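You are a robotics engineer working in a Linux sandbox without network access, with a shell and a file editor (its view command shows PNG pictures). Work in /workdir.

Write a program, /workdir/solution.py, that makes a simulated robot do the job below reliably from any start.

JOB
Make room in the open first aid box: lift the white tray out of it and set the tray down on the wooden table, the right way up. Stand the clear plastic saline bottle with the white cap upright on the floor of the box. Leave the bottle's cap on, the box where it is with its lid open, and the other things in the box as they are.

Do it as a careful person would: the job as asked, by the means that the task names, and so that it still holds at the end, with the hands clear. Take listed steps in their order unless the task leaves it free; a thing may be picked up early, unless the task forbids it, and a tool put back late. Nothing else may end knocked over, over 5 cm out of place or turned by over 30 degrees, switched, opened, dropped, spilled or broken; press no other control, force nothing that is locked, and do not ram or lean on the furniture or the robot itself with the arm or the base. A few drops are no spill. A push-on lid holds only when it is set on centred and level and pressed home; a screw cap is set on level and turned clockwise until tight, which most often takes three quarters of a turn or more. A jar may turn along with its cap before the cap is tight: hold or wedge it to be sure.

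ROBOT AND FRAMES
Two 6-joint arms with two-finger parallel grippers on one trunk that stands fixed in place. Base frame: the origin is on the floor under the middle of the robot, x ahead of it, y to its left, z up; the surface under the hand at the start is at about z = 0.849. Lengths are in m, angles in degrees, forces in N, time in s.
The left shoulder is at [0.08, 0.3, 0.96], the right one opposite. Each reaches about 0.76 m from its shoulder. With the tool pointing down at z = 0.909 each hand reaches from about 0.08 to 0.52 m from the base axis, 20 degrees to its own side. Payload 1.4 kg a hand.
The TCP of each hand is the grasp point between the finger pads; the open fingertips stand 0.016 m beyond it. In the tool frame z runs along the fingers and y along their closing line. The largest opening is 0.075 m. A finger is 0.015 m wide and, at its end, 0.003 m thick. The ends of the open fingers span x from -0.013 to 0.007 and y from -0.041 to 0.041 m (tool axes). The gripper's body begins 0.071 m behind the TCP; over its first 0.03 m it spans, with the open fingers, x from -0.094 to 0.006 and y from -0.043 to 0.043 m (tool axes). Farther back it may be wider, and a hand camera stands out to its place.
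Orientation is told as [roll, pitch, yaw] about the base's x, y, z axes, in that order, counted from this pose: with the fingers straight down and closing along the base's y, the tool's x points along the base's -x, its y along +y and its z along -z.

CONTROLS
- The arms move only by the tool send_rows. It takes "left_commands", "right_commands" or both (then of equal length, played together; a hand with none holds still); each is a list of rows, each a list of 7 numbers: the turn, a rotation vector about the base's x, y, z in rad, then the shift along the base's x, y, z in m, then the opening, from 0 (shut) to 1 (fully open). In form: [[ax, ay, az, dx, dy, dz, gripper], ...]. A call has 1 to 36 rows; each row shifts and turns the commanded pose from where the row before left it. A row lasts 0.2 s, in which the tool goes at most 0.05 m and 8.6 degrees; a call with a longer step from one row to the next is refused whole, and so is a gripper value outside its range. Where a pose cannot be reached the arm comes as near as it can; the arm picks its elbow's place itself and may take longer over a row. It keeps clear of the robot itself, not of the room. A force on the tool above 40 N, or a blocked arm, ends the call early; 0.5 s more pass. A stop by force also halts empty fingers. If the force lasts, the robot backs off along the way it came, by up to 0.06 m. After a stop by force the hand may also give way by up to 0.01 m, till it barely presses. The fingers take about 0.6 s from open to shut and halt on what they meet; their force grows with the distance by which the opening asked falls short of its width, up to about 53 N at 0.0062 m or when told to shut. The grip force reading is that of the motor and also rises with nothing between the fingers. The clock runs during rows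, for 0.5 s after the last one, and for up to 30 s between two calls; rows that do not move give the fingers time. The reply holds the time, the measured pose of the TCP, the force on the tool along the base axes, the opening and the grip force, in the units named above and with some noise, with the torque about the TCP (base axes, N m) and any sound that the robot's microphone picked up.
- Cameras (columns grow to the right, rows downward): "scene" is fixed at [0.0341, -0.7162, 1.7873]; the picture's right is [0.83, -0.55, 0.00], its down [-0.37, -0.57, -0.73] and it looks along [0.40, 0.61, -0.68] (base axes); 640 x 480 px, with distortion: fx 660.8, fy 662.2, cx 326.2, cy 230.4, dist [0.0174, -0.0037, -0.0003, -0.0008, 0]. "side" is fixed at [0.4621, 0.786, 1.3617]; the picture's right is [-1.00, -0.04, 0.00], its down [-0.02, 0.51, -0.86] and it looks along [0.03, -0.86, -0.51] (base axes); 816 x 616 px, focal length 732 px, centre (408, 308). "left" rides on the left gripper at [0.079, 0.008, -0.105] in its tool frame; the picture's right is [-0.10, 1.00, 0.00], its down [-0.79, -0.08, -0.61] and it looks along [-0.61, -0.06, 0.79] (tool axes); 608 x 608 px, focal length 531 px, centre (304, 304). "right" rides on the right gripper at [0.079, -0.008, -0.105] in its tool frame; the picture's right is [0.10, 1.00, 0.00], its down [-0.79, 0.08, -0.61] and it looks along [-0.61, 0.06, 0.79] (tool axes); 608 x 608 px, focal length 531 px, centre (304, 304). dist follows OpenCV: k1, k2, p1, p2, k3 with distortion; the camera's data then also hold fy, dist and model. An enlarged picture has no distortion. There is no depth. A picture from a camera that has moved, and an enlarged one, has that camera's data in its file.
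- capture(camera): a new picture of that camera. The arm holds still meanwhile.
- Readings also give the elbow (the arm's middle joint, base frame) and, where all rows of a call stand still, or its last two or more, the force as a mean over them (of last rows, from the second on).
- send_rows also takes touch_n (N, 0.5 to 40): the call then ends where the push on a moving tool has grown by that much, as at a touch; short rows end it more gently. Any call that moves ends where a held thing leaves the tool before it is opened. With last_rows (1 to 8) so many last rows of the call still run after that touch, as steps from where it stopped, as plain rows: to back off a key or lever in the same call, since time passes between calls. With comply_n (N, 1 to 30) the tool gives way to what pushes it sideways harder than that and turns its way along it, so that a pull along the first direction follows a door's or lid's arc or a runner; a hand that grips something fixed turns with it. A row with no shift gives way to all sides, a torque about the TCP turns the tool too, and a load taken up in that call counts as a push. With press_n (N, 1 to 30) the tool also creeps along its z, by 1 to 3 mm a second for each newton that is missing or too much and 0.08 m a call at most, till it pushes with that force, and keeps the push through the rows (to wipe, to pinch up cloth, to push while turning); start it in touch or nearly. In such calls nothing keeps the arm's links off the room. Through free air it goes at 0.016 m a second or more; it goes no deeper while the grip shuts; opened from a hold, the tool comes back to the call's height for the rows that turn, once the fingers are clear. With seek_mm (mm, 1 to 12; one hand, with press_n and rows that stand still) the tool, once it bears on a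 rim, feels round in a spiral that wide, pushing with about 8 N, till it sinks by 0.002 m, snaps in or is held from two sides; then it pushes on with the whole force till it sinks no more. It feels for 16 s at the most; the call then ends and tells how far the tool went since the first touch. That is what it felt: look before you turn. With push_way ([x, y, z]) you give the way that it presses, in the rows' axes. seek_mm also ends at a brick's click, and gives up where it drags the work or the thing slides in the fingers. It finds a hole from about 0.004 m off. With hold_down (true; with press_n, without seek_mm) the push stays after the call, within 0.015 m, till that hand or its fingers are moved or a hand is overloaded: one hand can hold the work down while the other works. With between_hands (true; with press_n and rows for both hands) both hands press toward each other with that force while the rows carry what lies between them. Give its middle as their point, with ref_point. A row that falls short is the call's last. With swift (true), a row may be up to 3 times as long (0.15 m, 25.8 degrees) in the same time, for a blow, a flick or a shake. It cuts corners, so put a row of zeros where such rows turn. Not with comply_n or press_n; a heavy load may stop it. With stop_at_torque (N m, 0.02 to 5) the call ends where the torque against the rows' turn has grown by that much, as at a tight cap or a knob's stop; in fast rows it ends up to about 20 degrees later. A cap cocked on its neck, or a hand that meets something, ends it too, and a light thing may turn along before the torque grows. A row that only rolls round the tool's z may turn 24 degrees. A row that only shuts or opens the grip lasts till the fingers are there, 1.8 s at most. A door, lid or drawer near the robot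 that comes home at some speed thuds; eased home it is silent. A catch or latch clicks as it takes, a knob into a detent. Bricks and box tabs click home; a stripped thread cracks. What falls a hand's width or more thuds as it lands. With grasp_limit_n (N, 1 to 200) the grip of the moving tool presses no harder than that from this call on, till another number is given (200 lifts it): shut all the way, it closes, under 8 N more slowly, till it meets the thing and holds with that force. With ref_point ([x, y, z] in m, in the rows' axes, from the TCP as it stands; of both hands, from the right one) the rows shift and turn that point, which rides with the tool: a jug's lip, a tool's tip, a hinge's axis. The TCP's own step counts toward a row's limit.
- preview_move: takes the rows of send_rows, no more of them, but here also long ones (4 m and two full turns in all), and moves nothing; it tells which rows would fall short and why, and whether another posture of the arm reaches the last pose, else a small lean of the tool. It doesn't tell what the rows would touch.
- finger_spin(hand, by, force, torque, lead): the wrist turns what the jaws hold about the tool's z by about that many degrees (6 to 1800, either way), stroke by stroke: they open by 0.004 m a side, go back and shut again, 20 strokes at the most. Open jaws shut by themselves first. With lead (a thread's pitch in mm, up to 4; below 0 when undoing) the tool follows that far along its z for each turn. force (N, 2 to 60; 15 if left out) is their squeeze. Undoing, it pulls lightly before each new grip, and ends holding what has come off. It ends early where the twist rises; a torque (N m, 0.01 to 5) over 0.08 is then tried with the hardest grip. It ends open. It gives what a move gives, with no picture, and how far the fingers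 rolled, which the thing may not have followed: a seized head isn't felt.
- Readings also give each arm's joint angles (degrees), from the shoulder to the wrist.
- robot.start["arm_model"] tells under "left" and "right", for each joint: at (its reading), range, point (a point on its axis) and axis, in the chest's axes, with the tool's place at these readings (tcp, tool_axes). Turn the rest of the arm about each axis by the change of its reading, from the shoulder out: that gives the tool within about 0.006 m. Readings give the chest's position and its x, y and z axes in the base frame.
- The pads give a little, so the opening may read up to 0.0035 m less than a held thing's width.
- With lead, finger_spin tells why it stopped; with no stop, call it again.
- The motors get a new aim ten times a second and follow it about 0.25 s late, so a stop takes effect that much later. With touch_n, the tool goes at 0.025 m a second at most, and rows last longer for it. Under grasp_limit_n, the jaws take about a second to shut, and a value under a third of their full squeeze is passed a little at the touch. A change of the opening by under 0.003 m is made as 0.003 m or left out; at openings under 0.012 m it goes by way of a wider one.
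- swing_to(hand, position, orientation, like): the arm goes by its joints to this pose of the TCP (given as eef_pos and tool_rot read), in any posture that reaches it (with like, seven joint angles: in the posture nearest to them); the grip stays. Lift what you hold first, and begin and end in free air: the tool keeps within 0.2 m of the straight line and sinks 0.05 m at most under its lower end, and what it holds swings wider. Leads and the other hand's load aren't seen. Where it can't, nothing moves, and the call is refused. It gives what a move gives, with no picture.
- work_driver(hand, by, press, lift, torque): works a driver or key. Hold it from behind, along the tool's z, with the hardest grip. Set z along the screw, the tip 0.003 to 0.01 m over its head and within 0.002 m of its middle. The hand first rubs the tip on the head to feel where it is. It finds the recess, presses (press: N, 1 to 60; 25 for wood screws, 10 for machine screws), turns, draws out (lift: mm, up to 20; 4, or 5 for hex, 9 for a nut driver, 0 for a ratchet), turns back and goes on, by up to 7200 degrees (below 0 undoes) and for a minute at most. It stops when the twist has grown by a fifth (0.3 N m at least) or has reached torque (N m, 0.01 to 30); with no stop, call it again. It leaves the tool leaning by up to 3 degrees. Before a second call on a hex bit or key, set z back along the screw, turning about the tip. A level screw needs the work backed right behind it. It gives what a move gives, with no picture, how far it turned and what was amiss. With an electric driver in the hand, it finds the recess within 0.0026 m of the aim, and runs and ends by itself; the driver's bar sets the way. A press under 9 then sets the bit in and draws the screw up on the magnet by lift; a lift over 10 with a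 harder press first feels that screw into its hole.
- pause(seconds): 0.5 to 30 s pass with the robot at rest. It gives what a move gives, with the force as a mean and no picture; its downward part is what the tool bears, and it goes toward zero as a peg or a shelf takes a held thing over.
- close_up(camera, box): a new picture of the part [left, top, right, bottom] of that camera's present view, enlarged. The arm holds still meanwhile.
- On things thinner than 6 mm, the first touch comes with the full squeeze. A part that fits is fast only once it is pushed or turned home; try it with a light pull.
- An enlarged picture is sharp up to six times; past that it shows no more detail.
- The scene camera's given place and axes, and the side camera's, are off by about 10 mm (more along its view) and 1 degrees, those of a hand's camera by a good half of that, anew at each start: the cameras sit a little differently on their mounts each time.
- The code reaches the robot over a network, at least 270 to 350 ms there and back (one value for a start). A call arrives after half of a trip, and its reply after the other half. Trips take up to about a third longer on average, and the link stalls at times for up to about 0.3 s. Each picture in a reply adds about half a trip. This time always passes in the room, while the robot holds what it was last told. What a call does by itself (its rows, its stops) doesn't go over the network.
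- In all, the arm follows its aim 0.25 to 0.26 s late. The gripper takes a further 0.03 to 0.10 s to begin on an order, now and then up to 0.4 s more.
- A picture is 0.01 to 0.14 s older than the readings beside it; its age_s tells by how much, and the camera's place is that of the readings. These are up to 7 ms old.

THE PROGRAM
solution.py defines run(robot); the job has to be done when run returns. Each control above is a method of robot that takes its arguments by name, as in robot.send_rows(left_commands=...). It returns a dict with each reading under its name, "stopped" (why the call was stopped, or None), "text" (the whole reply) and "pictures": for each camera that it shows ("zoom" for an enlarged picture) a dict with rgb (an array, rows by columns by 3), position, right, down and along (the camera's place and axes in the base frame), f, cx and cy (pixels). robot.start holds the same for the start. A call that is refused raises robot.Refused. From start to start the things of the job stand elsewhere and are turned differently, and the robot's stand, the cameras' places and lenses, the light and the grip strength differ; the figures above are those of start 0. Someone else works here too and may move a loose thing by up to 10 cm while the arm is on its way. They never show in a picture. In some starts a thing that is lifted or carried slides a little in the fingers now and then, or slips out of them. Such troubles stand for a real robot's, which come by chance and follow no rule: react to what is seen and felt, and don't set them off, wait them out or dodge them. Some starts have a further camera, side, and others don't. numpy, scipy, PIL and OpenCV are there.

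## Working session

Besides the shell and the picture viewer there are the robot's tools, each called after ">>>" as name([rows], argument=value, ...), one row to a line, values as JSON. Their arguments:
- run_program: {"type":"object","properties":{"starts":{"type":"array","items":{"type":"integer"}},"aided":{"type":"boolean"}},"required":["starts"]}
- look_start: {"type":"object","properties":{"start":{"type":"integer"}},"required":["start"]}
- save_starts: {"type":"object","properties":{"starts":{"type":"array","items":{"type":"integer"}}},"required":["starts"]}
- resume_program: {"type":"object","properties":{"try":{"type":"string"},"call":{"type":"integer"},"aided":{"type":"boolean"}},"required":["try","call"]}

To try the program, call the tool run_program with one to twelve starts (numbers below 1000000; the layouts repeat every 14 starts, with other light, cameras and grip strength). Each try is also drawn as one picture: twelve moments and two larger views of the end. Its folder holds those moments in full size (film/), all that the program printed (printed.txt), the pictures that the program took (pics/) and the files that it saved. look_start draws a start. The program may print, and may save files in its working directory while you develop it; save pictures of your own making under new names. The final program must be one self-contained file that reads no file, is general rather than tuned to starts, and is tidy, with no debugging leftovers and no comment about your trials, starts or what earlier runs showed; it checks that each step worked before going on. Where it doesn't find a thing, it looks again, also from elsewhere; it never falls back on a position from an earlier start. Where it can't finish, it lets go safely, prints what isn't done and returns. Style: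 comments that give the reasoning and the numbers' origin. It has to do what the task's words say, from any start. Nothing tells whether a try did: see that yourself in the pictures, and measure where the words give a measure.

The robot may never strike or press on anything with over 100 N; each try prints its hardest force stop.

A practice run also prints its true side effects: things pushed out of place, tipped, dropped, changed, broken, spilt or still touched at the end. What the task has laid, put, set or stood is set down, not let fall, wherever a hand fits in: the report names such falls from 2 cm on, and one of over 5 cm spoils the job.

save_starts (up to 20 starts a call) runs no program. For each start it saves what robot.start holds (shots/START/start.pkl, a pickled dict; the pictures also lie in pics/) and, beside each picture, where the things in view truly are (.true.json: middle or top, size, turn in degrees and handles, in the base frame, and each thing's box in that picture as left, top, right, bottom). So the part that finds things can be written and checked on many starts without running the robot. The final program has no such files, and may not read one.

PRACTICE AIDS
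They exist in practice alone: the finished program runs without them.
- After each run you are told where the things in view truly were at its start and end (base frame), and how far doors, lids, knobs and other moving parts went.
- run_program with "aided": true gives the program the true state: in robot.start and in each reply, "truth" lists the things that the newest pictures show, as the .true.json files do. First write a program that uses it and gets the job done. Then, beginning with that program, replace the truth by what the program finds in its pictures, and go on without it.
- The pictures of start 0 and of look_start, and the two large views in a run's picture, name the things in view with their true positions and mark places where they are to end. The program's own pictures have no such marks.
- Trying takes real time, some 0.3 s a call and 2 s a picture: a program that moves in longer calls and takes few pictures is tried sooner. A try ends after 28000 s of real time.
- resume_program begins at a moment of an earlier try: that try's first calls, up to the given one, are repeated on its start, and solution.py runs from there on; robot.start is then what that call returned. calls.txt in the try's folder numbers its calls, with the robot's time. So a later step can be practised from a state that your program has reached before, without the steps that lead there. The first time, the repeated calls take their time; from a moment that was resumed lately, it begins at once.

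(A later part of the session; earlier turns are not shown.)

>>> run_program(starts=[1,2,3,5,6,7], aided=true)

```text
start 1: the program ran to its end; ended at 271 s after 138 calls; force stops 0; side effects: none; picture: runs/008_start1/film.png
truly, at the start (base frame, m): white tray middle [0.546, 0.069, 0.952], turned -93.0 degrees; wooden table top [0.674, -0.227, 0.844], turned -93.0 degrees; clear saline bottle middle [0.353, -0.207, 0.913], turned -159.0 degrees; clear saline bottle cap middle [0.353, -0.207, 0.977], turned -159.0 degrees; white tape cover middle [0.59, -0.204, 0.858], turned -73.0 degrees; tape spool middle [0.59, -0.204, 0.858], turned -73.0 degrees; gauze packet middle [0.662, -0.325, 0.849]; bandage roll middle [0.683, -0.233, 0.857]; green balm jar middle [0.51, 0.02, 0.872], turned -73.0 degrees; dark green carton middle [0.572, 0.024, 0.878], turned -92.0 degrees; light blue carton middle [0.567, -0.02, 0.88], turned -92.0 degrees; first aid box middle [0.547, 0.004, 0.907], turned -93.0 degrees; short bandage roll middle [0.73, -0.202, 0.857]; white tape cover middle [0.727, -0.161, 0.858], turned -143.0 degrees; tape spool middle [0.727, -0.161, 0.858], turned -143.0 degrees; bandage roll middle [0.792, -0.357, 0.857]
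truly, at the end (base frame, m): white tray middle [0.555, 0.243, 0.86], turned -90.0 degrees; wooden table top [0.674, -0.227, 0.844], turned -93.0 degrees; clear saline bottle middle [0.56, 0.076, 0.916], turned -165.0 degrees; clear saline bottle cap middle [0.56, 0.076, 0.98], turned -165.0 degrees; balm jar lid middle [0.51, 0.02, 0.894], turned -73.0 degrees; white tape cover middle [0.59, -0.204, 0.858], turned -73.0 degrees; tape spool middle [0.59, -0.204, 0.858], turned -73.0 degrees; green balm jar middle [0.51, 0.02, 0.872], turned -73.0 degrees; first aid box middle [0.547, 0.004, 0.907], turned -93.0 degrees
truly, parts that move: first aid box lid turns from 0 (shut) to 115 (open) degrees: 115 at the start, 115 to 115 on the way, 115 at the end; red latch turns from 0 (shut) to 80 (open) degrees: -20 at the start, -20 to -20 on the way, -20 at the end; red carrying handle turns from 0 (shut) to 90 (open) degrees: 0 at the start, 0 to 0.1 on the way, 0.1 at the end
touch 0.007 [ 7.6 -1.7  3.9]
touch 0.007 [-0.2 -0.8 -1.8]
the bottle is not where it was set down
done
calls 139 real 324s cpu 47s

start 2: the program ran to its end; ended at 166 s after 68 calls; force stops 0; side effects: none; picture: runs/008_start2/film.png
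truly, at the start (base frame, m): white tray middle [0.482, 0.227, 0.961], turned -89.0 degrees; wooden table top [0.728, -0.092, 0.854], turned -89.0 degrees; clear saline bottle middle [0.408, -0.022, 0.923], turned 164.0 degrees; balm jar lid middle [0.449, 0.176, 0.904], turned -69.0 degrees; green balm jar middle [0.449, 0.176, 0.882], turned -69.0 degrees; first aid box middle [0.486, 0.162, 0.917], turned -89.0 degrees; dark green carton middle [0.511, 0.184, 0.888], turned -88.0 degrees; light blue carton middle [0.508, 0.14, 0.89], turned -88.0 degrees; clear saline bottle cap middle [0.408, -0.022, 0.986], turned 164.0 degrees; white tape cover middle [0.643, -0.074, 0.867], turned -69.0 degrees; tape spool middle [0.643, -0.074, 0.867], turned -69.0 degrees; gauze packet middle [0.722, -0.19, 0.859]; red carrying handle middle [0.64, 0.165, 1.019], turned to 0.0 degrees (shut 0.0, open 90.0); first aid box lid middle [0.639, 0.165, 1.046], turned to 115.0 degrees (shut 0.0, open 115.0); bandage roll middle [0.737, -0.098, 0.866]; red latch middle [0.645, 0.165, 1.136], turned to -20.0 degrees (shut 0.0, open 80.0)
truly, at the end (base frame, m): white tray middle [0.482, 0.227, 0.961], turned -89.0 degrees; wooden table top [0.728, -0.092, 0.854], turned -89.0 degrees; clear saline bottle middle [0.408, -0.022, 0.923], turned 164.0 degrees; clear saline bottle cap middle [0.408, -0.022, 0.986], turned 164.0 degrees; balm jar lid middle [0.449, 0.176, 0.904], turned -69.0 degrees; first aid box middle [0.486, 0.162, 0.917], turned -89.0 degrees; light blue carton middle [0.508, 0.14, 0.89], turned -88.0 degrees; green balm jar middle [0.449, 0.176, 0.882], turned -69.0 degrees; first aid box lid middle [0.639, 0.165, 1.046], turned to 115.0 degrees (shut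 0.0, open 115.0); red latch middle [0.645, 0.165, 1.136], turned to -20.0 degrees (shut 0.0, open 80.0); dark green carton middle [0.511, 0.184, 0.888], turned -88.0 degrees; red carrying handle middle [0.64, 0.165, 1.019], turned to 0.0 degrees (shut 0.0, open 90.0); white tape cover middle [0.643, -0.074, 0.867], turned -69.0 degrees; tape spool middle [0.643, -0.074, 0.867], turned -69.0 degrees; bandage roll middle [0.737, -0.098, 0.866]; gauze packet middle [0.722, -0.19, 0.859]
truly, parts that move: red carrying handle turns from 0 (shut) to 90 (open) degrees: 0 at the start, 0 to 0 on the way, 0 at the end; first aid box lid turns from 0 (shut) to 115 (open) degrees: 115 at the start, 115 to 115 on the way, 115 at the end; red latch turns from 0 (shut) to 80 (open) degrees: -20 at the start, -20 to -20 on the way, -20 at the end
no way to move the tray
no way to move the tray
no way to move the tray
calls 69 real 165s cpu 32s

start 3: the program ran to its end; ended at 96 s after 46 calls; force stops 0; side effects: aid tray is still touched; picture: runs/008_start3/film.png
truly, at the start (base frame, m): white tray middle [0.552, 0.187, 0.967], turned -95.0 degrees; wooden table top [0.653, -0.254, 0.859], turned -95.0 degrees; clear saline bottle middle [0.489, -0.222, 0.928], turned -78.0 degrees; clear saline bottle cap middle [0.489, -0.222, 0.992], turned -78.0 degrees; green balm jar middle [0.514, 0.14, 0.887], turned -75.0 degrees; balm jar lid middle [0.514, 0.14, 0.909], turned -75.0 degrees; white tape cover middle [0.57, -0.227, 0.873], turned -75.0 degrees; tape spool middle [0.57, -0.227, 0.873], turned -75.0 degrees; first aid box middle [0.55, 0.122, 0.922], turned -95.0 degrees; dark green carton middle [0.576, 0.142, 0.893], turned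 -94.0 degrees; light blue carton middle [0.569, 0.098, 0.895], turned -94.0 degrees; gauze packet middle [0.636, -0.351, 0.864]; bandage roll middle [0.662, -0.261, 0.871]; short bandage roll middle [0.71, -0.233, 0.872]; white tape cover middle [0.709, -0.191, 0.873], turned -145.0 degrees; tape spool middle [0.709, -0.191, 0.873], turned -145.0 degrees
truly, at the end (base frame, m): white tray middle [0.551, 0.185, 1.053], turned -96.0 degrees; wooden table top [0.653, -0.254, 0.859], turned -95.0 degrees; clear saline bottle middle [0.489, -0.222, 0.928], turned -78.0 degrees; first aid box top [0.546, 0.124, 0.862], turned -96.0 degrees; balm jar lid middle [0.514, 0.141, 0.909], turned -75.0 degrees; first aid box middle [0.55, 0.124, 0.922], turned -96.0 degrees; clear saline bottle cap middle [0.489, -0.222, 0.992], turned -78.0 degrees; green balm jar middle [0.514, 0.141, 0.887], turned -75.0 degrees; dark green carton middle [0.576, 0.142, 0.893], turned -95.0 degrees; light blue carton middle [0.568, 0.099, 0.895], turned -95.0 degrees; first aid box lid middle [0.701, 0.109, 1.052], turned to 115.0 degrees (shut 0.0, open 115.0); red carrying handle middle [0.702, 0.109, 1.024], turned to 0.0 degrees (shut 0.0, open 90.0); red latch middle [0.707, 0.108, 1.141], turned to -20.0 degrees (shut 0.0, open 80.0); white tape cover middle [0.57, -0.227, 0.873], turned -75.0 degrees; tape spool middle [0.57, -0.227, 0.873], turned -75.0 degrees; bandage roll middle [0.662, -0.261, 0.871]
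truly, parts that move: first aid box lid turns from 0 (shut) to 115 (open) degrees: 115 at the start, 115 to 115 on the way, 115 at the end; red carrying handle turns from 0 (shut) to 90 (open) degrees: 0 at the start, 0 to 0 on the way, 0 at the end; red latch turns from 0 (shut) to 80 (open) degrees: -20 at the start, -20 to -20 on the way, -20 at the end
the left arm has no free way
ove exception, another exception occurred:

Traceback (most recent call last):
  File "solution.py", line 1501, in run
    try: _run(_Robot(robot))
         ~~~~^^^^^^^^^^^^^^^
  File "solution.py", line 1426, in run
    job.recover()
    ~~~~~~~~~~~^^
  File "solution.py", line 1410, in recover
    body.move(hand, shifted(world.frame(hand), UP * 0.03))
    ~~~~~~~~~^^^^^^^^^^^^^^^^^^^^^^^^^^^^^^^^^^^^^^^^^^^^^
  File "solution.py", line 1058, in move
    asked, rest = rest[3:], self.straight(hand, tool, pace)
                            ~~~~~~~~~~~~~^^^^^^^^^^^^^^^^^^
  File "solution.py", line 1042, in straight
    self.trace(hand, [self.posture(hand, stepped(start, step * part))
                      ~~~~~~~~~~~~^^^^^^^^^^^^^^^^^^^^^^^^^^^^^^^^^^^
  File "solution.py", line 1049, in posture
    raise Trouble(f"the {hand} arm can't reach")
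<run_path>.Trouble: the right arm can't reach

calls 47 real 116s cpu 23s

start 5: the program ran to its end; ended at 108 s after 56 calls; force stops 0; side effects: aid tray is still touched; picture: runs/008_start5/film.png
truly, at the start (base frame, m): white tray middle [0.466, 0.105, 0.96], turned -93.0 degrees; wooden table top [0.712, -0.233, 0.853], turned -93.0 degrees; clear saline bottle middle [0.424, -0.17, 0.922], turned 157.0 degrees; clear saline bottle cap middle [0.424, -0.17, 0.986], turned 157.0 degrees; green balm jar middle [0.429, 0.057, 0.881], turned -73.0 degrees; balm jar lid middle [0.429, 0.057, 0.903], turned -73.0 degrees; white tape cover middle [0.628, -0.209, 0.867], turned -73.0 degrees; tape spool middle [0.628, -0.209, 0.866], turned -73.0 degrees; dark green carton middle [0.491, 0.06, 0.887], turned -92.0 degrees; first aid box middle [0.465, 0.04, 0.916], turned -93.0 degrees; light blue carton middle [0.485, 0.017, 0.889], turned -92.0 degrees; gauze packet middle [0.698, -0.33, 0.858]; bandage roll middle [0.721, -0.239, 0.865]; red carrying handle middle [0.618, 0.032, 1.018], turned to 0.0 degrees (shut 0.0, open 90.0); first aid box lid middle [0.617, 0.032, 1.045], turned to 115.0 degrees (shut 0.0, open 115.0); short bandage roll middle [0.768, -0.209, 0.866]
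truly, at the end (base frame, m): white tray middle [0.462, 0.101, 1.08], turned -93.0 degrees; wooden table top [0.712, -0.233, 0.853], turned -93.0 degrees; clear saline bottle middle [0.424, -0.17, 0.922], turned 157.0 degrees; first aid box top [0.462, 0.041, 0.856], turned -93.0 degrees; clear saline bottle cap middle [0.424, -0.17, 0.986], turned 157.0 degrees; first aid box middle [0.465, 0.04, 0.916], turned -93.0 degrees; balm jar lid middle [0.429, 0.057, 0.903], turned -73.0 degrees; first aid box lid middle [0.617, 0.032, 1.045], turned to 115.0 degrees (shut 0.0, open 115.0); red latch middle [0.623, 0.031, 1.135], turned to -20.0 degrees (shut 0.0, open 80.0); red carrying handle middle [0.618, 0.032, 1.018], turned to 0.0 degrees (shut 0.0, open 90.0); dark green carton middle [0.491, 0.06, 0.887], turned -92.0 degrees; green balm jar middle [0.429, 0.057, 0.881], turned -73.0 degrees; light blue carton middle [0.485, 0.017, 0.889], turned -92.0 degrees; white tape cover middle [0.628, -0.209, 0.867], turned -73.0 degrees; tape spool middle [0.628, -0.209, 0.866], turned -73.0 degrees
truly, parts that move: red carrying handle turns from 0 (shut) to 90 (open) degrees: 0 at the start, 0 to 0 on the way, 0 at the end; first aid box lid turns from 0 (shut) to 115 (open) degrees: 115 at the start, 115 to 115 on the way, 115 at the end; red latch turns from 0 (shut) to 80 (open) degrees: -20 at the start, -20 to -20 on the way, -20 at the end
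no place for the tray is within reach
no place for the tray is within reach
ove exception, another exception occurred:

Traceback (most recent call last):
  File "solution.py", line 1501, in run
    try: _run(_Robot(robot))
         ~~~~^^^^^^^^^^^^^^^
  File "solution.py", line 1426, in run
    job.recover()
    ~~~~~~~~~~~^^
  File "solution.py", line 1410, in recover
    body.move(hand, shifted(world.frame(hand), UP * 0.03))
    ~~~~~~~~~^^^^^^^^^^^^^^^^^^^^^^^^^^^^^^^^^^^^^^^^^^^^^
  File "solution.py", line 1058, in move
    asked, rest = rest[3:], self.straight(hand, tool, pace)
                            ~~~~~~~~~~~~~^^^^^^^^^^^^^^^^^^
  File "solution.py", line 1042, in straight
    self.trace(hand, [self.posture(hand, stepped(start, step * part))
                      ~~~~~~~~~~~~^^^^^^^^^^^^^^^^^^^^^^^^^^^^^^^^^^^
  File "solution.py", line 1049, in posture
    raise Trouble(f"the {hand} arm can't reach")
<run_path>.Trouble: the right arm can't reach

calls 57 real 124s cpu 21s

start 6: the program ran to its end; ended at 256 s after 135 calls; force stops 0; side effects: none; picture: runs/008_start6/film.png
truly, at the start (base frame, m): white tray middle [0.608, 0.163, 0.948], turned -90.0 degrees; wooden table top [0.7, -0.161, 0.841], turned -90.0 degrees; clear saline bottle middle [0.462, -0.062, 0.91], turned -35.0 degrees; first aid box top [0.608, 0.098, 0.844], turned -90.0 degrees; balm jar lid middle [0.575, 0.112, 0.891], turned -70.0 degrees; green balm jar middle [0.575, 0.112, 0.869], turned -70.0 degrees; clear saline bottle cap middle [0.462, -0.062, 0.973], turned -35.0 degrees; white tape cover middle [0.615, -0.142, 0.854], turned -70.0 degrees; tape spool middle [0.615, -0.142, 0.854], turned -70.0 degrees; first aid box middle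 [0.611, 0.098, 0.904], turned -90.0 degrees; dark green carton middle [0.636, 0.119, 0.875], turned -89.0 degrees; gauze packet middle [0.692, -0.259, 0.846]; light blue carton middle [0.633, 0.075, 0.877], turned -89.0 degrees; bandage roll middle [0.709, -0.167, 0.853]; short bandage roll middle [0.755, -0.134, 0.853]; white tape cover middle [0.75, -0.093, 0.854], turned -140.0 degrees
truly, at the end (base frame, m): white tray middle [0.444, 0.065, 0.856], turned -180.0 degrees; wooden table top [0.7, -0.161, 0.841], turned -90.0 degrees; clear saline bottle middle [0.612, 0.172, 0.913], turned -4.0 degrees; first aid box top [0.608, 0.098, 0.844], turned -90.0 degrees; clear saline bottle cap middle [0.612, 0.172, 0.976], turned -4.0 degrees; balm jar lid middle [0.575, 0.112, 0.891], turned -70.0 degrees; green balm jar middle [0.575, 0.112, 0.869], turned -70.0 degrees
truly, parts that move: first aid box lid turns from 0 (shut) to 115 (open) degrees: 115 at the start, 115 to 115 on the way, 115 at the end; red carrying handle turns from 0 (shut) to 90 (open) degrees: 0 at the start, 0 to 0.1 on the way, 0.1 at the end; red latch turns from 0 (shut) to 80 (open) degrees: -20 at the start, -20 to -20 on the way, -20 at the end
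touch 0.007 [ 2.8 -2.4  1.5]
something is in the left hand's way
touch 0.007 [ 1.3 -1.  -0.2]
done
calls 136 real 308s cpu 45s

start 7: the program ran to its end; ended at 214 s after 96 calls; force stops 0; side effects: saline bottle tipped; saline bottle was dropped, not set down; picture: runs/008_start7/film.png
truly, at the start (base frame, m): white tray middle [0.533, 0.134, 0.956], turned -96.0 degrees; wooden table top [0.636, -0.234, 0.848], turned -96.0 degrees; clear saline bottle middle [0.395, -0.231, 0.917], turned -64.0 degrees; white tape cover middle [0.554, -0.206, 0.862], turned -76.0 degrees; tape spool middle [0.554, -0.206, 0.862], turned -76.0 degrees; gauze packet middle [0.618, -0.331, 0.853]; bandage roll middle [0.645, -0.241, 0.86]; clear saline bottle cap middle [0.395, -0.231, 0.981], turned -64.0 degrees; short bandage roll middle [0.693, -0.213, 0.861]; white tape cover middle [0.693, -0.172, 0.862], turned -146.0 degrees; tape spool middle [0.693, -0.172, 0.862], turned -146.0 degrees; green balm jar middle [0.495, 0.088, 0.876], turned -76.0 degrees; balm jar lid middle [0.495, 0.088, 0.898], turned -76.0 degrees; bandage roll middle [0.746, -0.372, 0.86]; dark green carton middle [0.557, 0.088, 0.882], turned -95.0 degrees; first aid box middle [0.53, 0.069, 0.911], turned -96.0 degrees
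truly, at the end (base frame, m): white tray middle [0.453, 0.299, 0.864], turned -89.0 degrees; clear saline bottle middle [0.424, -0.152, 0.872], turned -21.0 degrees; clear saline bottle cap middle [0.447, -0.093, 0.872], turned -21.0 degrees; white tape cover middle [0.554, -0.206, 0.862], turned -76.0 degrees; tape spool middle [0.554, -0.206, 0.862], turned -76.0 degrees; gauze packet middle [0.618, -0.331, 0.853]; bandage roll middle [0.645, -0.241, 0.86]; short bandage roll middle [0.693, -0.213, 0.861]; white tape cover middle [0.693, -0.172, 0.862], turned -146.0 degrees; tape spool middle [0.693, -0.172, 0.862], turned -146.0 degrees; light blue carton middle [0.549, 0.045, 0.884], turned -95.0 degrees; first aid box middle [0.53, 0.07, 0.911], turned -96.0 degrees; balm jar lid middle [0.495, 0.088, 0.898], turned -76.0 degrees; green balm jar middle [0.495, 0.088, 0.876], turned -76.0 degrees; dark green carton middle [0.557, 0.088, 0.882], turned -95.0 degrees; first aid box lid middle [0.681, 0.054, 1.04], turned to 115.0 degrees (shut 0.0, open 115.0)
truly, parts that move: first aid box lid turns from 0 (shut) to 115 (open) degrees: 115 at the start, 115 to 115 on the way, 115 at the end; red carrying handle turns from 0 (shut) to 90 (open) degrees: 0 at the start, 0 to 0.1 on the way, 0.1 at the end; red latch turns from 0 (shut) to 80 (open) degrees: -20 at the start, -20 to -20 on the way, -20 at the end
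touch 0.007 [ 4.6  0.7 -0.5]
the bottle is not seen in the fingers
^^^^^^^^
  File "solution.py", line 1042, in straight
    self.trace(hand, [self.posture(hand, stepped(start, step * part))
    ~~~~~~~~~~^^^^^^^^^^^^^^^^^^^^^^^^^^^^^^^^^^^^^^^^^^^^^^^^^^^^^^^
                      for part in np.linspace(0, 1, 9)], pace, touching)
                      ^^^^^^^^^^^^^^^^^^^^^^^^^^^^^^^^^^^^^^^^^^^^^^^^^^
  File "solution.py", line 1459, in play
    def g(*a, **k): return f(old, *a, **k)
                           ~^^^^^^^^^^^^^^
  File "solution.py", line 1464, in _trace
    r = old(s, hand, postures, pace, *aa, **k); a = s.world.arms[hand]
  File "solution.py", line 1034, in trace
    self.play(hand, aims + aims[-1:])
    ~~~~~~~~~^^^^^^^^^^^^^^^^^^^^^^^^
  File "solution.py", line 1013, in play
    raise Trouble(reply["stopped"])
<run_path>.Trouble: stopped in row 1 (right hand): the held thing left the tool; the commanded pose is now the measured one

calls 97 real 220s cpu 34s
```

```bash
cd /workdir/dev; wc -l src/*; cat mk.sh; cat ed.py; cat devlog.py; cat src/00_doc.py src/10_geometry.py src/20_shapes.py
```

```text
    1 src/00_doc.py
   84 src/10_geometry.py
  195 src/20_shapes.py
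  120 src/30_picture.py
   91 src/40_arm.py
  323 src/50_world.py
  168 src/60_space.py
  121 src/70_body.py
   92 src/80_eyes.py
  231 src/90_job.py
 1426 total
#!/bin/bash
# mk.sh [dev|noside|final]
cd /workdir/dev
cat src/*.py > ../solution.py
if [ "$1" != final ]; then
  if [ "$1" = noside ]; then echo "NOSIDE=True" >> ../solution.py; else echo "NOSIDE=False" >> ../solution.py; fi
  cat devlog.py >> ../solution.py
fi
python3 -m py_compile ../solution.py && wc -l ../solution.py
def sub(f,a,b,n=1):
    import glob
    f=glob.glob(f'/workdir/dev/src/{f}*.py')[0] if isinstance(f,int) else f
    s=open(f).read(); assert a in s,(f,a); open(f,'w').write(s.replace(a,b) if n==0 else s.replace(a,b,n))


# ---- development logging (not part of the final program)
import pickle, time, traceback, sys, zlib
np.set_printoptions(precision=1, suppress=True, linewidth=200)
_LOG = open('log.txt', 'w'); _N = [0]; _JOB = []; _TRUTH = {}
def _log(*a):
    print(*a, file=_LOG, flush=True)
def _f6(s): return np.r_[np.degrees(s[:3]), s[3:] * 1e3]
class _Robot:
    def __init__(s, robot):
        s.r = robot; s.start = robot.start; s.Refused = robot.Refused
        if NOSIDE: s.start = dict(s.start, pictures={k: v for k, v in s.start['pictures'].items() if k != 'side'})
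        s.save('start', {}, s.start)
    def save(s, name, kw, r):
        pickle.dump((name, kw, r), open(f'c{_N[0]:03d}.pkl', 'wb')); _N[0] += 1
    def __getattr__(s, name):
        def f(**kw):
            r = getattr(s.r, name)(**kw); s.save(name, kw, r)
            who = '<'.join(fr.name for fr in traceback.extract_stack()[::-1][1:6] if fr.name not in ('play', '_trace', 'trace', '<listcomp>', '_picture', 'picture'))
            o = f'[{_N[0]-1}] {name} {who} '
            if name == 'send_rows':
                h = 'left' if 'left_commands' in kw else 'right'
                o += f"{h} n={len(kw[h+'_commands'])} t={r['time']} F={r[h+'_wrist_force']} gap={r[h+'_finger_gap']} gf={r[h+'_gripper_force']} " + (f"STOP {r['stopped']}" if r['stopped'] else '')
                o += ' '.join(l for l in r['text'].split('\n') if 'sound' in l or 'hear' in l or 'thud' in l)
            else: o += str(kw.get('camera', ''))
            _log(o); return r
        return f
def _wrap(cls, name):
    def deco(f):
        old = getattr(cls, name)
        def g(*a, **k): return f(old, *a, **k)
        g.__code__ = g.__code__.replace(co_name='play'); setattr(cls, name, g)
    return deco
@_wrap(Body, 'trace')
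def _trace(old, s, hand, postures, pace, *aa, **k):
    r = old(s, hand, postures, pace, *aa, **k); a = s.world.arms[hand]
    _log('     miss', _f6(step_between(a.tool(postures[-1]), s.world.frame(hand))), 'q', s.world.joints(hand).round(), 'lead', s.aim[hand] - a.read_joints(s.world.reading), 'at', s.world.frame(hand)[:3, 3] * 1e3)
    return r
@_wrap(Body, 'picture')
def _picture(old, s, *a, **k):
    p = old(s, *a, **k); p.n = _N[0] - 1; return p
_FIT = [None]; _Q = []; _S = []
@_wrap(World, 'fit')
def _fit(old, s, *a, **k):
    _FIT[0] = old(s, *a, **k); _Q.append(_FIT[0][0] if _FIT[0] else 0); return _FIT[0]
def _snap(s): return dict(slots=dict(s.slots), links=dict(s.links), state=s.state.copy(), covariance=s.covariance.copy(), reading={k: v for k, v in s.reading.items() if k != 'pictures'})
@_wrap(World, 'sight')
def _sight(old, s, picture, name, *a, **k):
    t = time.process_time(); b = _snap(s); cam = picture.camera + ' camera'; A = inv(s.frame(cam)) @ s.frame(name); W = s.frame(name)
    r = old(s, picture, name, *a, **k); B = inv(s.frame(cam)) @ s.frame(name); T = s.frame(name)
    _S.append((getattr(picture, 'n', None), picture.camera, name, r, b, _snap(s), _FIT[0] and _FIT[0][0]))
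    _log(f'   sight#{len(_S)-1} {picture.camera} {name}@{s.links[name][0]} {r} q={_FIT[0][0] if _FIT[0] else -1:.2f} rel', _f6(untwist(inv(A) @ B)), 'now', T[:3, 3] * 1e3, f'yaw {heading(T[:,0]):.1f} tilt {tilt_of(T):.1f} {time.process_time()-t:.1f}s')
    return r
@_wrap(World, 'adopt')
def _adopt(old, s, picture, name, *a, **k):
    t = time.process_time(); del _Q[:]; r = old(s, picture, name, *a, **k); _log(f'   adopt {picture.camera} {name} {r}', [round(float(q), 2) for q in sorted(_Q)[::-1][:6]], f'{time.process_time()-t:.1f}s'); return r
@_wrap(Job, 'plan')
def _plan(old, s, name, places, *a, **k):
    t = time.process_time(); r = old(s, name, places, *a, **k)
    _log(f'PLAN {name} places={len(places)}', r and (r[0], round(180 - tilt_of(r[1])), r[2].parent, r[2].frame[:3, 3] * 1e3, round(heading(r[2].frame[:, 0])), r[2].hover), f'{time.process_time()-t:.1f}s', 'errors', s.world.joint_errors('left'), s.world.joint_errors('right'))
    pickle.dump((s.space.table, s.space.floor, _snap(s.world), r and (r[0], r[1], tuple(r[2]))) and (s.space.table.bare, s.space.floor.bare, _snap(s.world), r and (r[0], r[1], tuple(r[2]))), open(f'plan{_N[0]:03d}_{name}.pkl', 'wb'))
    return r
@_wrap(Space, 'route')
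def _route(old, s, hand, goal):
    t = time.process_time(); r = old(s, hand, goal); _log('   route', (r[1] - r[0])[1:3], (r[2] - r[3])[1:3], f'{time.process_time()-t:.1f}s'); return r
_print = print
def print(*a, **k):
    _print(*a, **k)
    if 'file' not in k: _print('PRINT', *a, file=_LOG, flush=True)
_run = run
def run(robot):
    t = time.time()
    try: _run(_Robot(robot))
    except Exception: print(traceback.format_exc()[-900:])
    pickle.dump(_S, open('sights.pkl', 'wb'))
    print(f'calls {_N[0]} real {time.time()-t:.0f}s cpu {time.process_time():.0f}s')
"""Lift the tray out of the first aid box, then stand the saline bottle in the box."""
from collections import namedtuple
from functools import cache, cached_property
from itertools import product

import cv2
import numpy as np
from numpy.linalg import inv, norm
from scipy import ndimage
from scipy.spatial.distance import cdist
from scipy.spatial.transform import Rotation

# ----------------------------------------------------------------------------
# Poses are 4 x 4 matrices, lengths are in m, angles in degrees unless they are
# rotation vectors.
# ----------------------------------------------------------------------------

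MM = 0.001
UP = np.array([0.0, 0.0, 1.0])
TOOL_DOWN = np.diag([-1.0, 1.0, -1.0])  # the tool's axes at roll = pitch = yaw = 0


def rotation(vector):
    return cv2.Rodrigues(np.asarray(vector, float))[0]


def rotation_vector(matrix):
    return Rotation.from_matrix(matrix).as_rotvec()


def turn(axis, degrees):
    return rotation(np.eye(3)["xyz".index(axis)] * np.radians(degrees))


def pose(axes=np.eye(3), at=(0, 0, 0)):
    result = np.eye(4)
    result[:3, :3], result[:3, 3] = axes, at
    return result


def carry(frame, points):
    """Points given in a frame, told in that frame's parent."""
    return np.asarray(points) @ frame[:3, :3].T + frame[:3, 3]


def shifted(frame, by):
    return pose(frame[:3, :3], frame[:3, 3] + by)


def twist(six):
    """The pose made of a rotation vector and a shift."""
    return pose(rotation(six[:3]), six[3:])


def untwist(frame):
    return np.r_[rotation_vector(frame[:3, :3]), frame[:3, 3]]


def step_between(a, b):
    """The turn and shift from pose a to pose b in base axes, as a row takes them."""
    return np.r_[rotation_vector(b[:3, :3] @ a[:3, :3].T), b[:3, 3] - a[:3, 3]]


def stepped(frame, step):
    return pose(rotation(step[:3]) @ frame[:3, :3], frame[:3, 3] + step[3:])


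def spread(degrees, metres):
    """Covariance of a twist from the standard deviations of its turn and shift."""
    return np.diag(np.r_[np.radians(degrees) * np.ones(3), metres * np.ones(3)] ** 2)


def heading(vector):
    return np.degrees(np.arctan2(vector[1], vector[0]))


def tilt_of(frame):
    return np.degrees(np.arccos(np.clip(frame[2, 2], -1, 1)))


def tool_axes(yaw, lean):
    """Fingers closing level, leaning from straight down toward the heading yaw."""
    return turn("z", yaw) @ turn("y", -lean) @ TOOL_DOWN


# ----------------------------------------------------------------------------
# The things' shapes. Their dimensions (here in mm) are measured from pictures.
#
# Each frame has its origin in the middle of the thing's underside and z up. The
# box's x points to the hinge; the tray's y points to its rounded end.
#
# An edge point is a row [point, tangent, signed]. A signed edge is brighter on
# the left of its tangent: faces that look up catch more light than walls do,
# and that tells apart the many parallel edges of white things.
# ----------------------------------------------------------------------------

BOX_EXTRA = 53      # each outline's half length is this much over its half width
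BOX_BOW = 0.065     # the ends bow: the corners stand back by this part of the length
BOX_FLOOR, BOX_LEDGE, BOX_RIM = 3 * MM, 92 * MM, 123 * MM
TRAY_SEAT = 65      # from the box's middle to the seated tray's
TRAY_HEIGHT, DIVIDER_Y = 31 * MM, -25.6 * MM
BOTTLE_Z = np.array([3, 60, 72, 82, 92, 102, 110, 117, 121]) * MM
BOTTLE_R = np.array([24.3, 24.4, 23.9, 23.2, 21.7, 19.6, 16.2, 13.0, 12.0]) * MM
BOTTLE_RADIUS, BOTTLE_HEIGHT = 24.5 * MM, 141.5 * MM
CAP_RADIUS, CAP_FOOT = 14.3 * MM, 124.6 * MM
# A finger's outline as its hand's camera sees it, in tool axes, y from the pad.
FINGER = np.array([(6.4, 21.5, -47.8), (6.0, 7.0, -12.5), (5.9, 2.1, 15.1), (4.3, 0, 15.9),
                   (-7.9, 0, 15.3), (-33.4, 0.5, -17.4), (-60, 3.8, -38.8)])
FULL_GAP = 0.075


def curve(corners, bright=0, spacing=6):
    """Edge points along a polyline in mm; bright is 1 for its left, -1 for its right."""
    corners = np.array(corners, float)
    run = np.r_[0, np.cumsum(norm(np.diff(corners, axis=0), axis=1))]
    count = int(run[-1] / spacing) + 1
    at = (np.arange(count) + 0.5) * run[-1] / count
    points, ahead = (np.stack([np.interp(s, run, c) for c in corners.T], 1)
                     for s in (at, at + 0.01))
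    return np.c_[points * MM, (ahead - points) * 100 * (bright or 1), np.full(count, abs(bright))]


def box_ring(half_width, radius, z, bright=0, y=0):
    """One of the level outlines of the box or the tray, anticlockwise."""
    corners = []
    for k, signs in enumerate([(1, 1), (-1, 1), (-1, -1), (1, -1)]):
        angles = (k + np.linspace(0, 1, 12)) * np.pi / 2
        middle = np.array([half_width - radius, half_width + BOX_EXTRA - radius]) * signs
        corners += list(middle + radius * np.c_[np.cos(angles), np.sin(angles)])
    across, along = np.array(corners + corners[:1]).T
    along = along * (1 - BOX_BOW * (across / half_width) ** 2)
    return curve(np.c_[across, along + y, np.full(len(along), z)], bright)


def circle(radius, z, spacing):
    angles = np.linspace(0, 2 * np.pi, 73)
    return curve(np.c_[radius * np.cos(angles), radius * np.sin(angles), np.full(73, z)],
                 spacing=spacing)


def ring_width(points):
    """Half width of the box's outline that passes through each point."""
    x, y = np.abs(points[..., 0]), np.abs(points[..., 1])
    core = 45 * MM  # half width less corner radius, about the same at every height
    y = y / (1 - BOX_BOW * np.minimum(x / 0.075, 1) ** 2) - BOX_EXTRA * MM
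    return core + block_distance(np.stack([x, y], -1), [-core] * 2, [core] * 2)


def block_distance(points, low, high):
    """Signed distance from a block given by two opposite corners."""
    out = np.maximum(np.subtract(low, points), np.subtract(points, high))
    return norm(np.maximum(out, 0), axis=-1) + np.minimum(out.max(-1), 0)


def facing(ring, eye):
    """How far the eye stands outside a ring's wall, per height above the ring."""
    sight = eye - ring[:, :3]
    return (sight[:, 0] * ring[:, 4] - sight[:, 1] * ring[:, 3]) / (np.abs(sight[:, 2]) + 1e-6)


class Box:
    RIM_INSIDE = box_ring(75.5, 27, 121, -1)
    RIM_OUTSIDE, FLANGE = box_ring(83, 32.5, 122.7), box_ring(84.5, 34, 114)
    LEDGE = np.vstack([box_ring(67.7, 22, 92, -1), box_ring(73.7, 28, 92, 1)])
    FOOT = box_ring(65.4, 22, 2)
    MIDDLE, SIZE = (0, 0, 0.07), 0.16  # a ball that holds it

    @classmethod
    def edges(cls, eye):
        def passes(ring, z):  # the ring width at which the lines of sight cross a height
            points = ring[:, :3]
            return ring_width(points + (eye - points) * (z - points[:, 2:]) / (eye[2] - points[:, 2:]))

        # The outline against the background is the rim's far side, the flange where
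        # it is seen edge-on, and the near part of the foot that the flange leaves free.
        outline = np.vstack([cls.RIM_OUTSIDE[facing(cls.RIM_OUTSIDE, eye) < -0.4],
                             cls.FLANGE[np.abs(facing(cls.FLANGE, eye) + 0.05) < 0.15]])
        hinges = (outline[:, 0] > 0) & (np.abs(np.abs(outline[:, 1]) - 0.067) < 0.03)
        return np.vstack([
            cls.RIM_INSIDE, outline[~hinges], cls.LEDGE[passes(cls.LEDGE, BOX_RIM) < 0.073],
            cls.FOOT[(facing(cls.FOOT, eye) > 0.15) & (passes(cls.FOOT, 0.11) > 0.088)]])

    @staticmethod
    def distance(points):
        """From the walls: the part below the ledge, and the part above with the flange."""
        section = np.stack([ring_width(points), points[..., 2]], -1)
        return np.minimum(block_distance(section, (0.063, 0), (0.070, BOX_LEDGE)),
                          block_distance(section, (0.075, BOX_LEDGE), (0.086, BOX_RIM)))

    @staticmethod
    def fittings_distance(points):
        """From the contents, which end below the ledge, and from the lid with its latch."""
        contents = np.maximum(ring_width(points) - 0.066, points[..., 2] - 0.08)
        lid = (points - (0.094, 0, BOX_RIM)) @ turn("y", 25)  # it stands open by 115 degrees
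        return np.min([contents, block_distance(lid, (-0.006, -0.14, 0), (0.04, 0.14, 0.185)),
                       block_distance(lid, (-0.035, -0.04, 0.16), (0, 0.04, 0.185))], axis=0)


class Tray:
    # The walls' tops are bright strips 2.2 mm wide: an edge for either side.
    WALL = np.vstack([box_ring(73.3 + 1.1 * s, 26.4 + 1.1 * s, 30.7, s, 0.8 - TRAY_SEAT)
                      for s in (1, -1)])
    STRAIGHT = np.vstack([curve(line, s, 4.5) for s in (1, -1) for line in (
        [(-72, -62.2 - 1.1 * s, 30.7), (72, -62.2 - 1.1 * s, 30.7)],
        [(-70, DIVIDER_Y / MM - 1.1 * s, 27.1), (70, DIVIDER_Y / MM - 1.1 * s, 27.1)],
        [(1.1 * s, -23, 27.1), (1.1 * s, 59, 27.1)])])
    FOOT = np.vstack([box_ring(71.5, 25, 0.5, y=-TRAY_SEAT), curve([(-70, -61, 0), (70, -61, 0)])])
    MIDDLE, SIZE = (0, 0, 0.015), 0.1

    @classmethod
    def edges(cls, eye):
        edges = np.vstack([cls.WALL, cls.STRAIGHT, cls.FOOT[facing(cls.FOOT, eye) > 0.25]])
        return edges[edges[:, 1] > -0.064]  # the rings end at the straight wall

    @staticmethod
    def distance(points):
        plan = np.maximum(ring_width(points + (0, TRAY_SEAT * MM, 0)) - 0.0745,
                          -0.0635 - points[..., 1])
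        return block_distance(np.stack([plan, points[..., 2]], -1), (-1, 0), (0, TRAY_HEIGHT))


class Bottle:
    CAP_TOP = circle(14.1, 141, 2.5)
    # The cap's lower edge, the label's upper edge and the foot.
    HOOPS = np.vstack([circle(14.3, 124.6, 2.5), circle(24.4, 58.4, 5), circle(24, 2.9, 4)])
    MIDDLE, SIZE = (0, 0, 0.07), 0.08

    @classmethod
    def edges(cls, eye):
        z = np.r_[np.arange(6, 119, 2.5), np.arange(126, 141, 1.5)] * MM
        body = z < CAP_FOOT
        radius = np.where(body, np.interp(z, BOTTLE_Z, BOTTLE_R), CAP_RADIUS)
        slope = body * (np.interp(z + MM, BOTTLE_Z, BOTTLE_R) - radius) / MM
        # The outline runs where the line of sight grazes the surface of revolution.
        grazing = (radius + slope * (eye[2] - z)) / np.hypot(*eye[:2])
        parts = [cls.CAP_TOP[(facing(cls.CAP_TOP, eye) > 0) | (eye[2] > BOTTLE_HEIGHT)],
                 cls.HOOPS[facing(cls.HOOPS, eye) > 0]]
        for side in (1, -1):
            angle = np.arctan2(eye[1], eye[0]) + side * np.arccos(np.clip(grazing, -1, 1))
            outward = np.c_[np.cos(angle), np.sin(angle)]
            outline = np.c_[outward * radius[:, None], z, outward * slope[:, None],
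                            np.ones(len(z)), np.zeros(len(z))]
            parts.append(outline[np.abs(grazing) < 0.95])
        return np.vstack(parts)

    @staticmethod
    def distance(points):
        z = points[..., 2]
        radius = np.maximum(np.interp(z, BOTTLE_Z, BOTTLE_R), CAP_RADIUS)
        section = np.stack([norm(points[..., :2], axis=-1) - radius, z], -1)
        return block_distance(section, (-1, 0), (0, BOTTLE_HEIGHT))


SHAPES = {"box": Box, "tray": Tray, "bottle": Bottle}


def finger_edges(gap):
    """Both fingers' outlines; they are darker than whatever lies behind them."""
    return np.vstack([curve((FINGER + (0, gap / MM / 2, 0)) * (1, side, 1), -side, 2)
                      for side in (1, -1)])


def balls_along(corners, radius, spacing):
    """Balls [centre, radius] in m, strung along a polyline in mm."""
    centres = np.vstack([curve(corners, spacing=spacing)[:, :3], np.array(corners) * MM])
    return np.c_[centres, np.full(len(centres), radius * MM)]


def carry_balls(frame, balls):
    return np.c_[carry(frame, balls[:, :3]), balls[:, 3]]


# What a carried thing takes up, for planning the way.
LOAD_BALLS = {
    "tray": balls_along([(-60, -50, 15), (60, -50, 15), (60, 45, 15), (-60, 45, 15),
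                         (-60, -50, 15), (60, 45, 15)], 17, 14),
    "bottle": np.vstack([balls_along([(0, 0, 24), (0, 0, 100)], 25, 15),
                         balls_along(circle(24, 0, 14)[:, :3] / MM, 0, 20)])}
```

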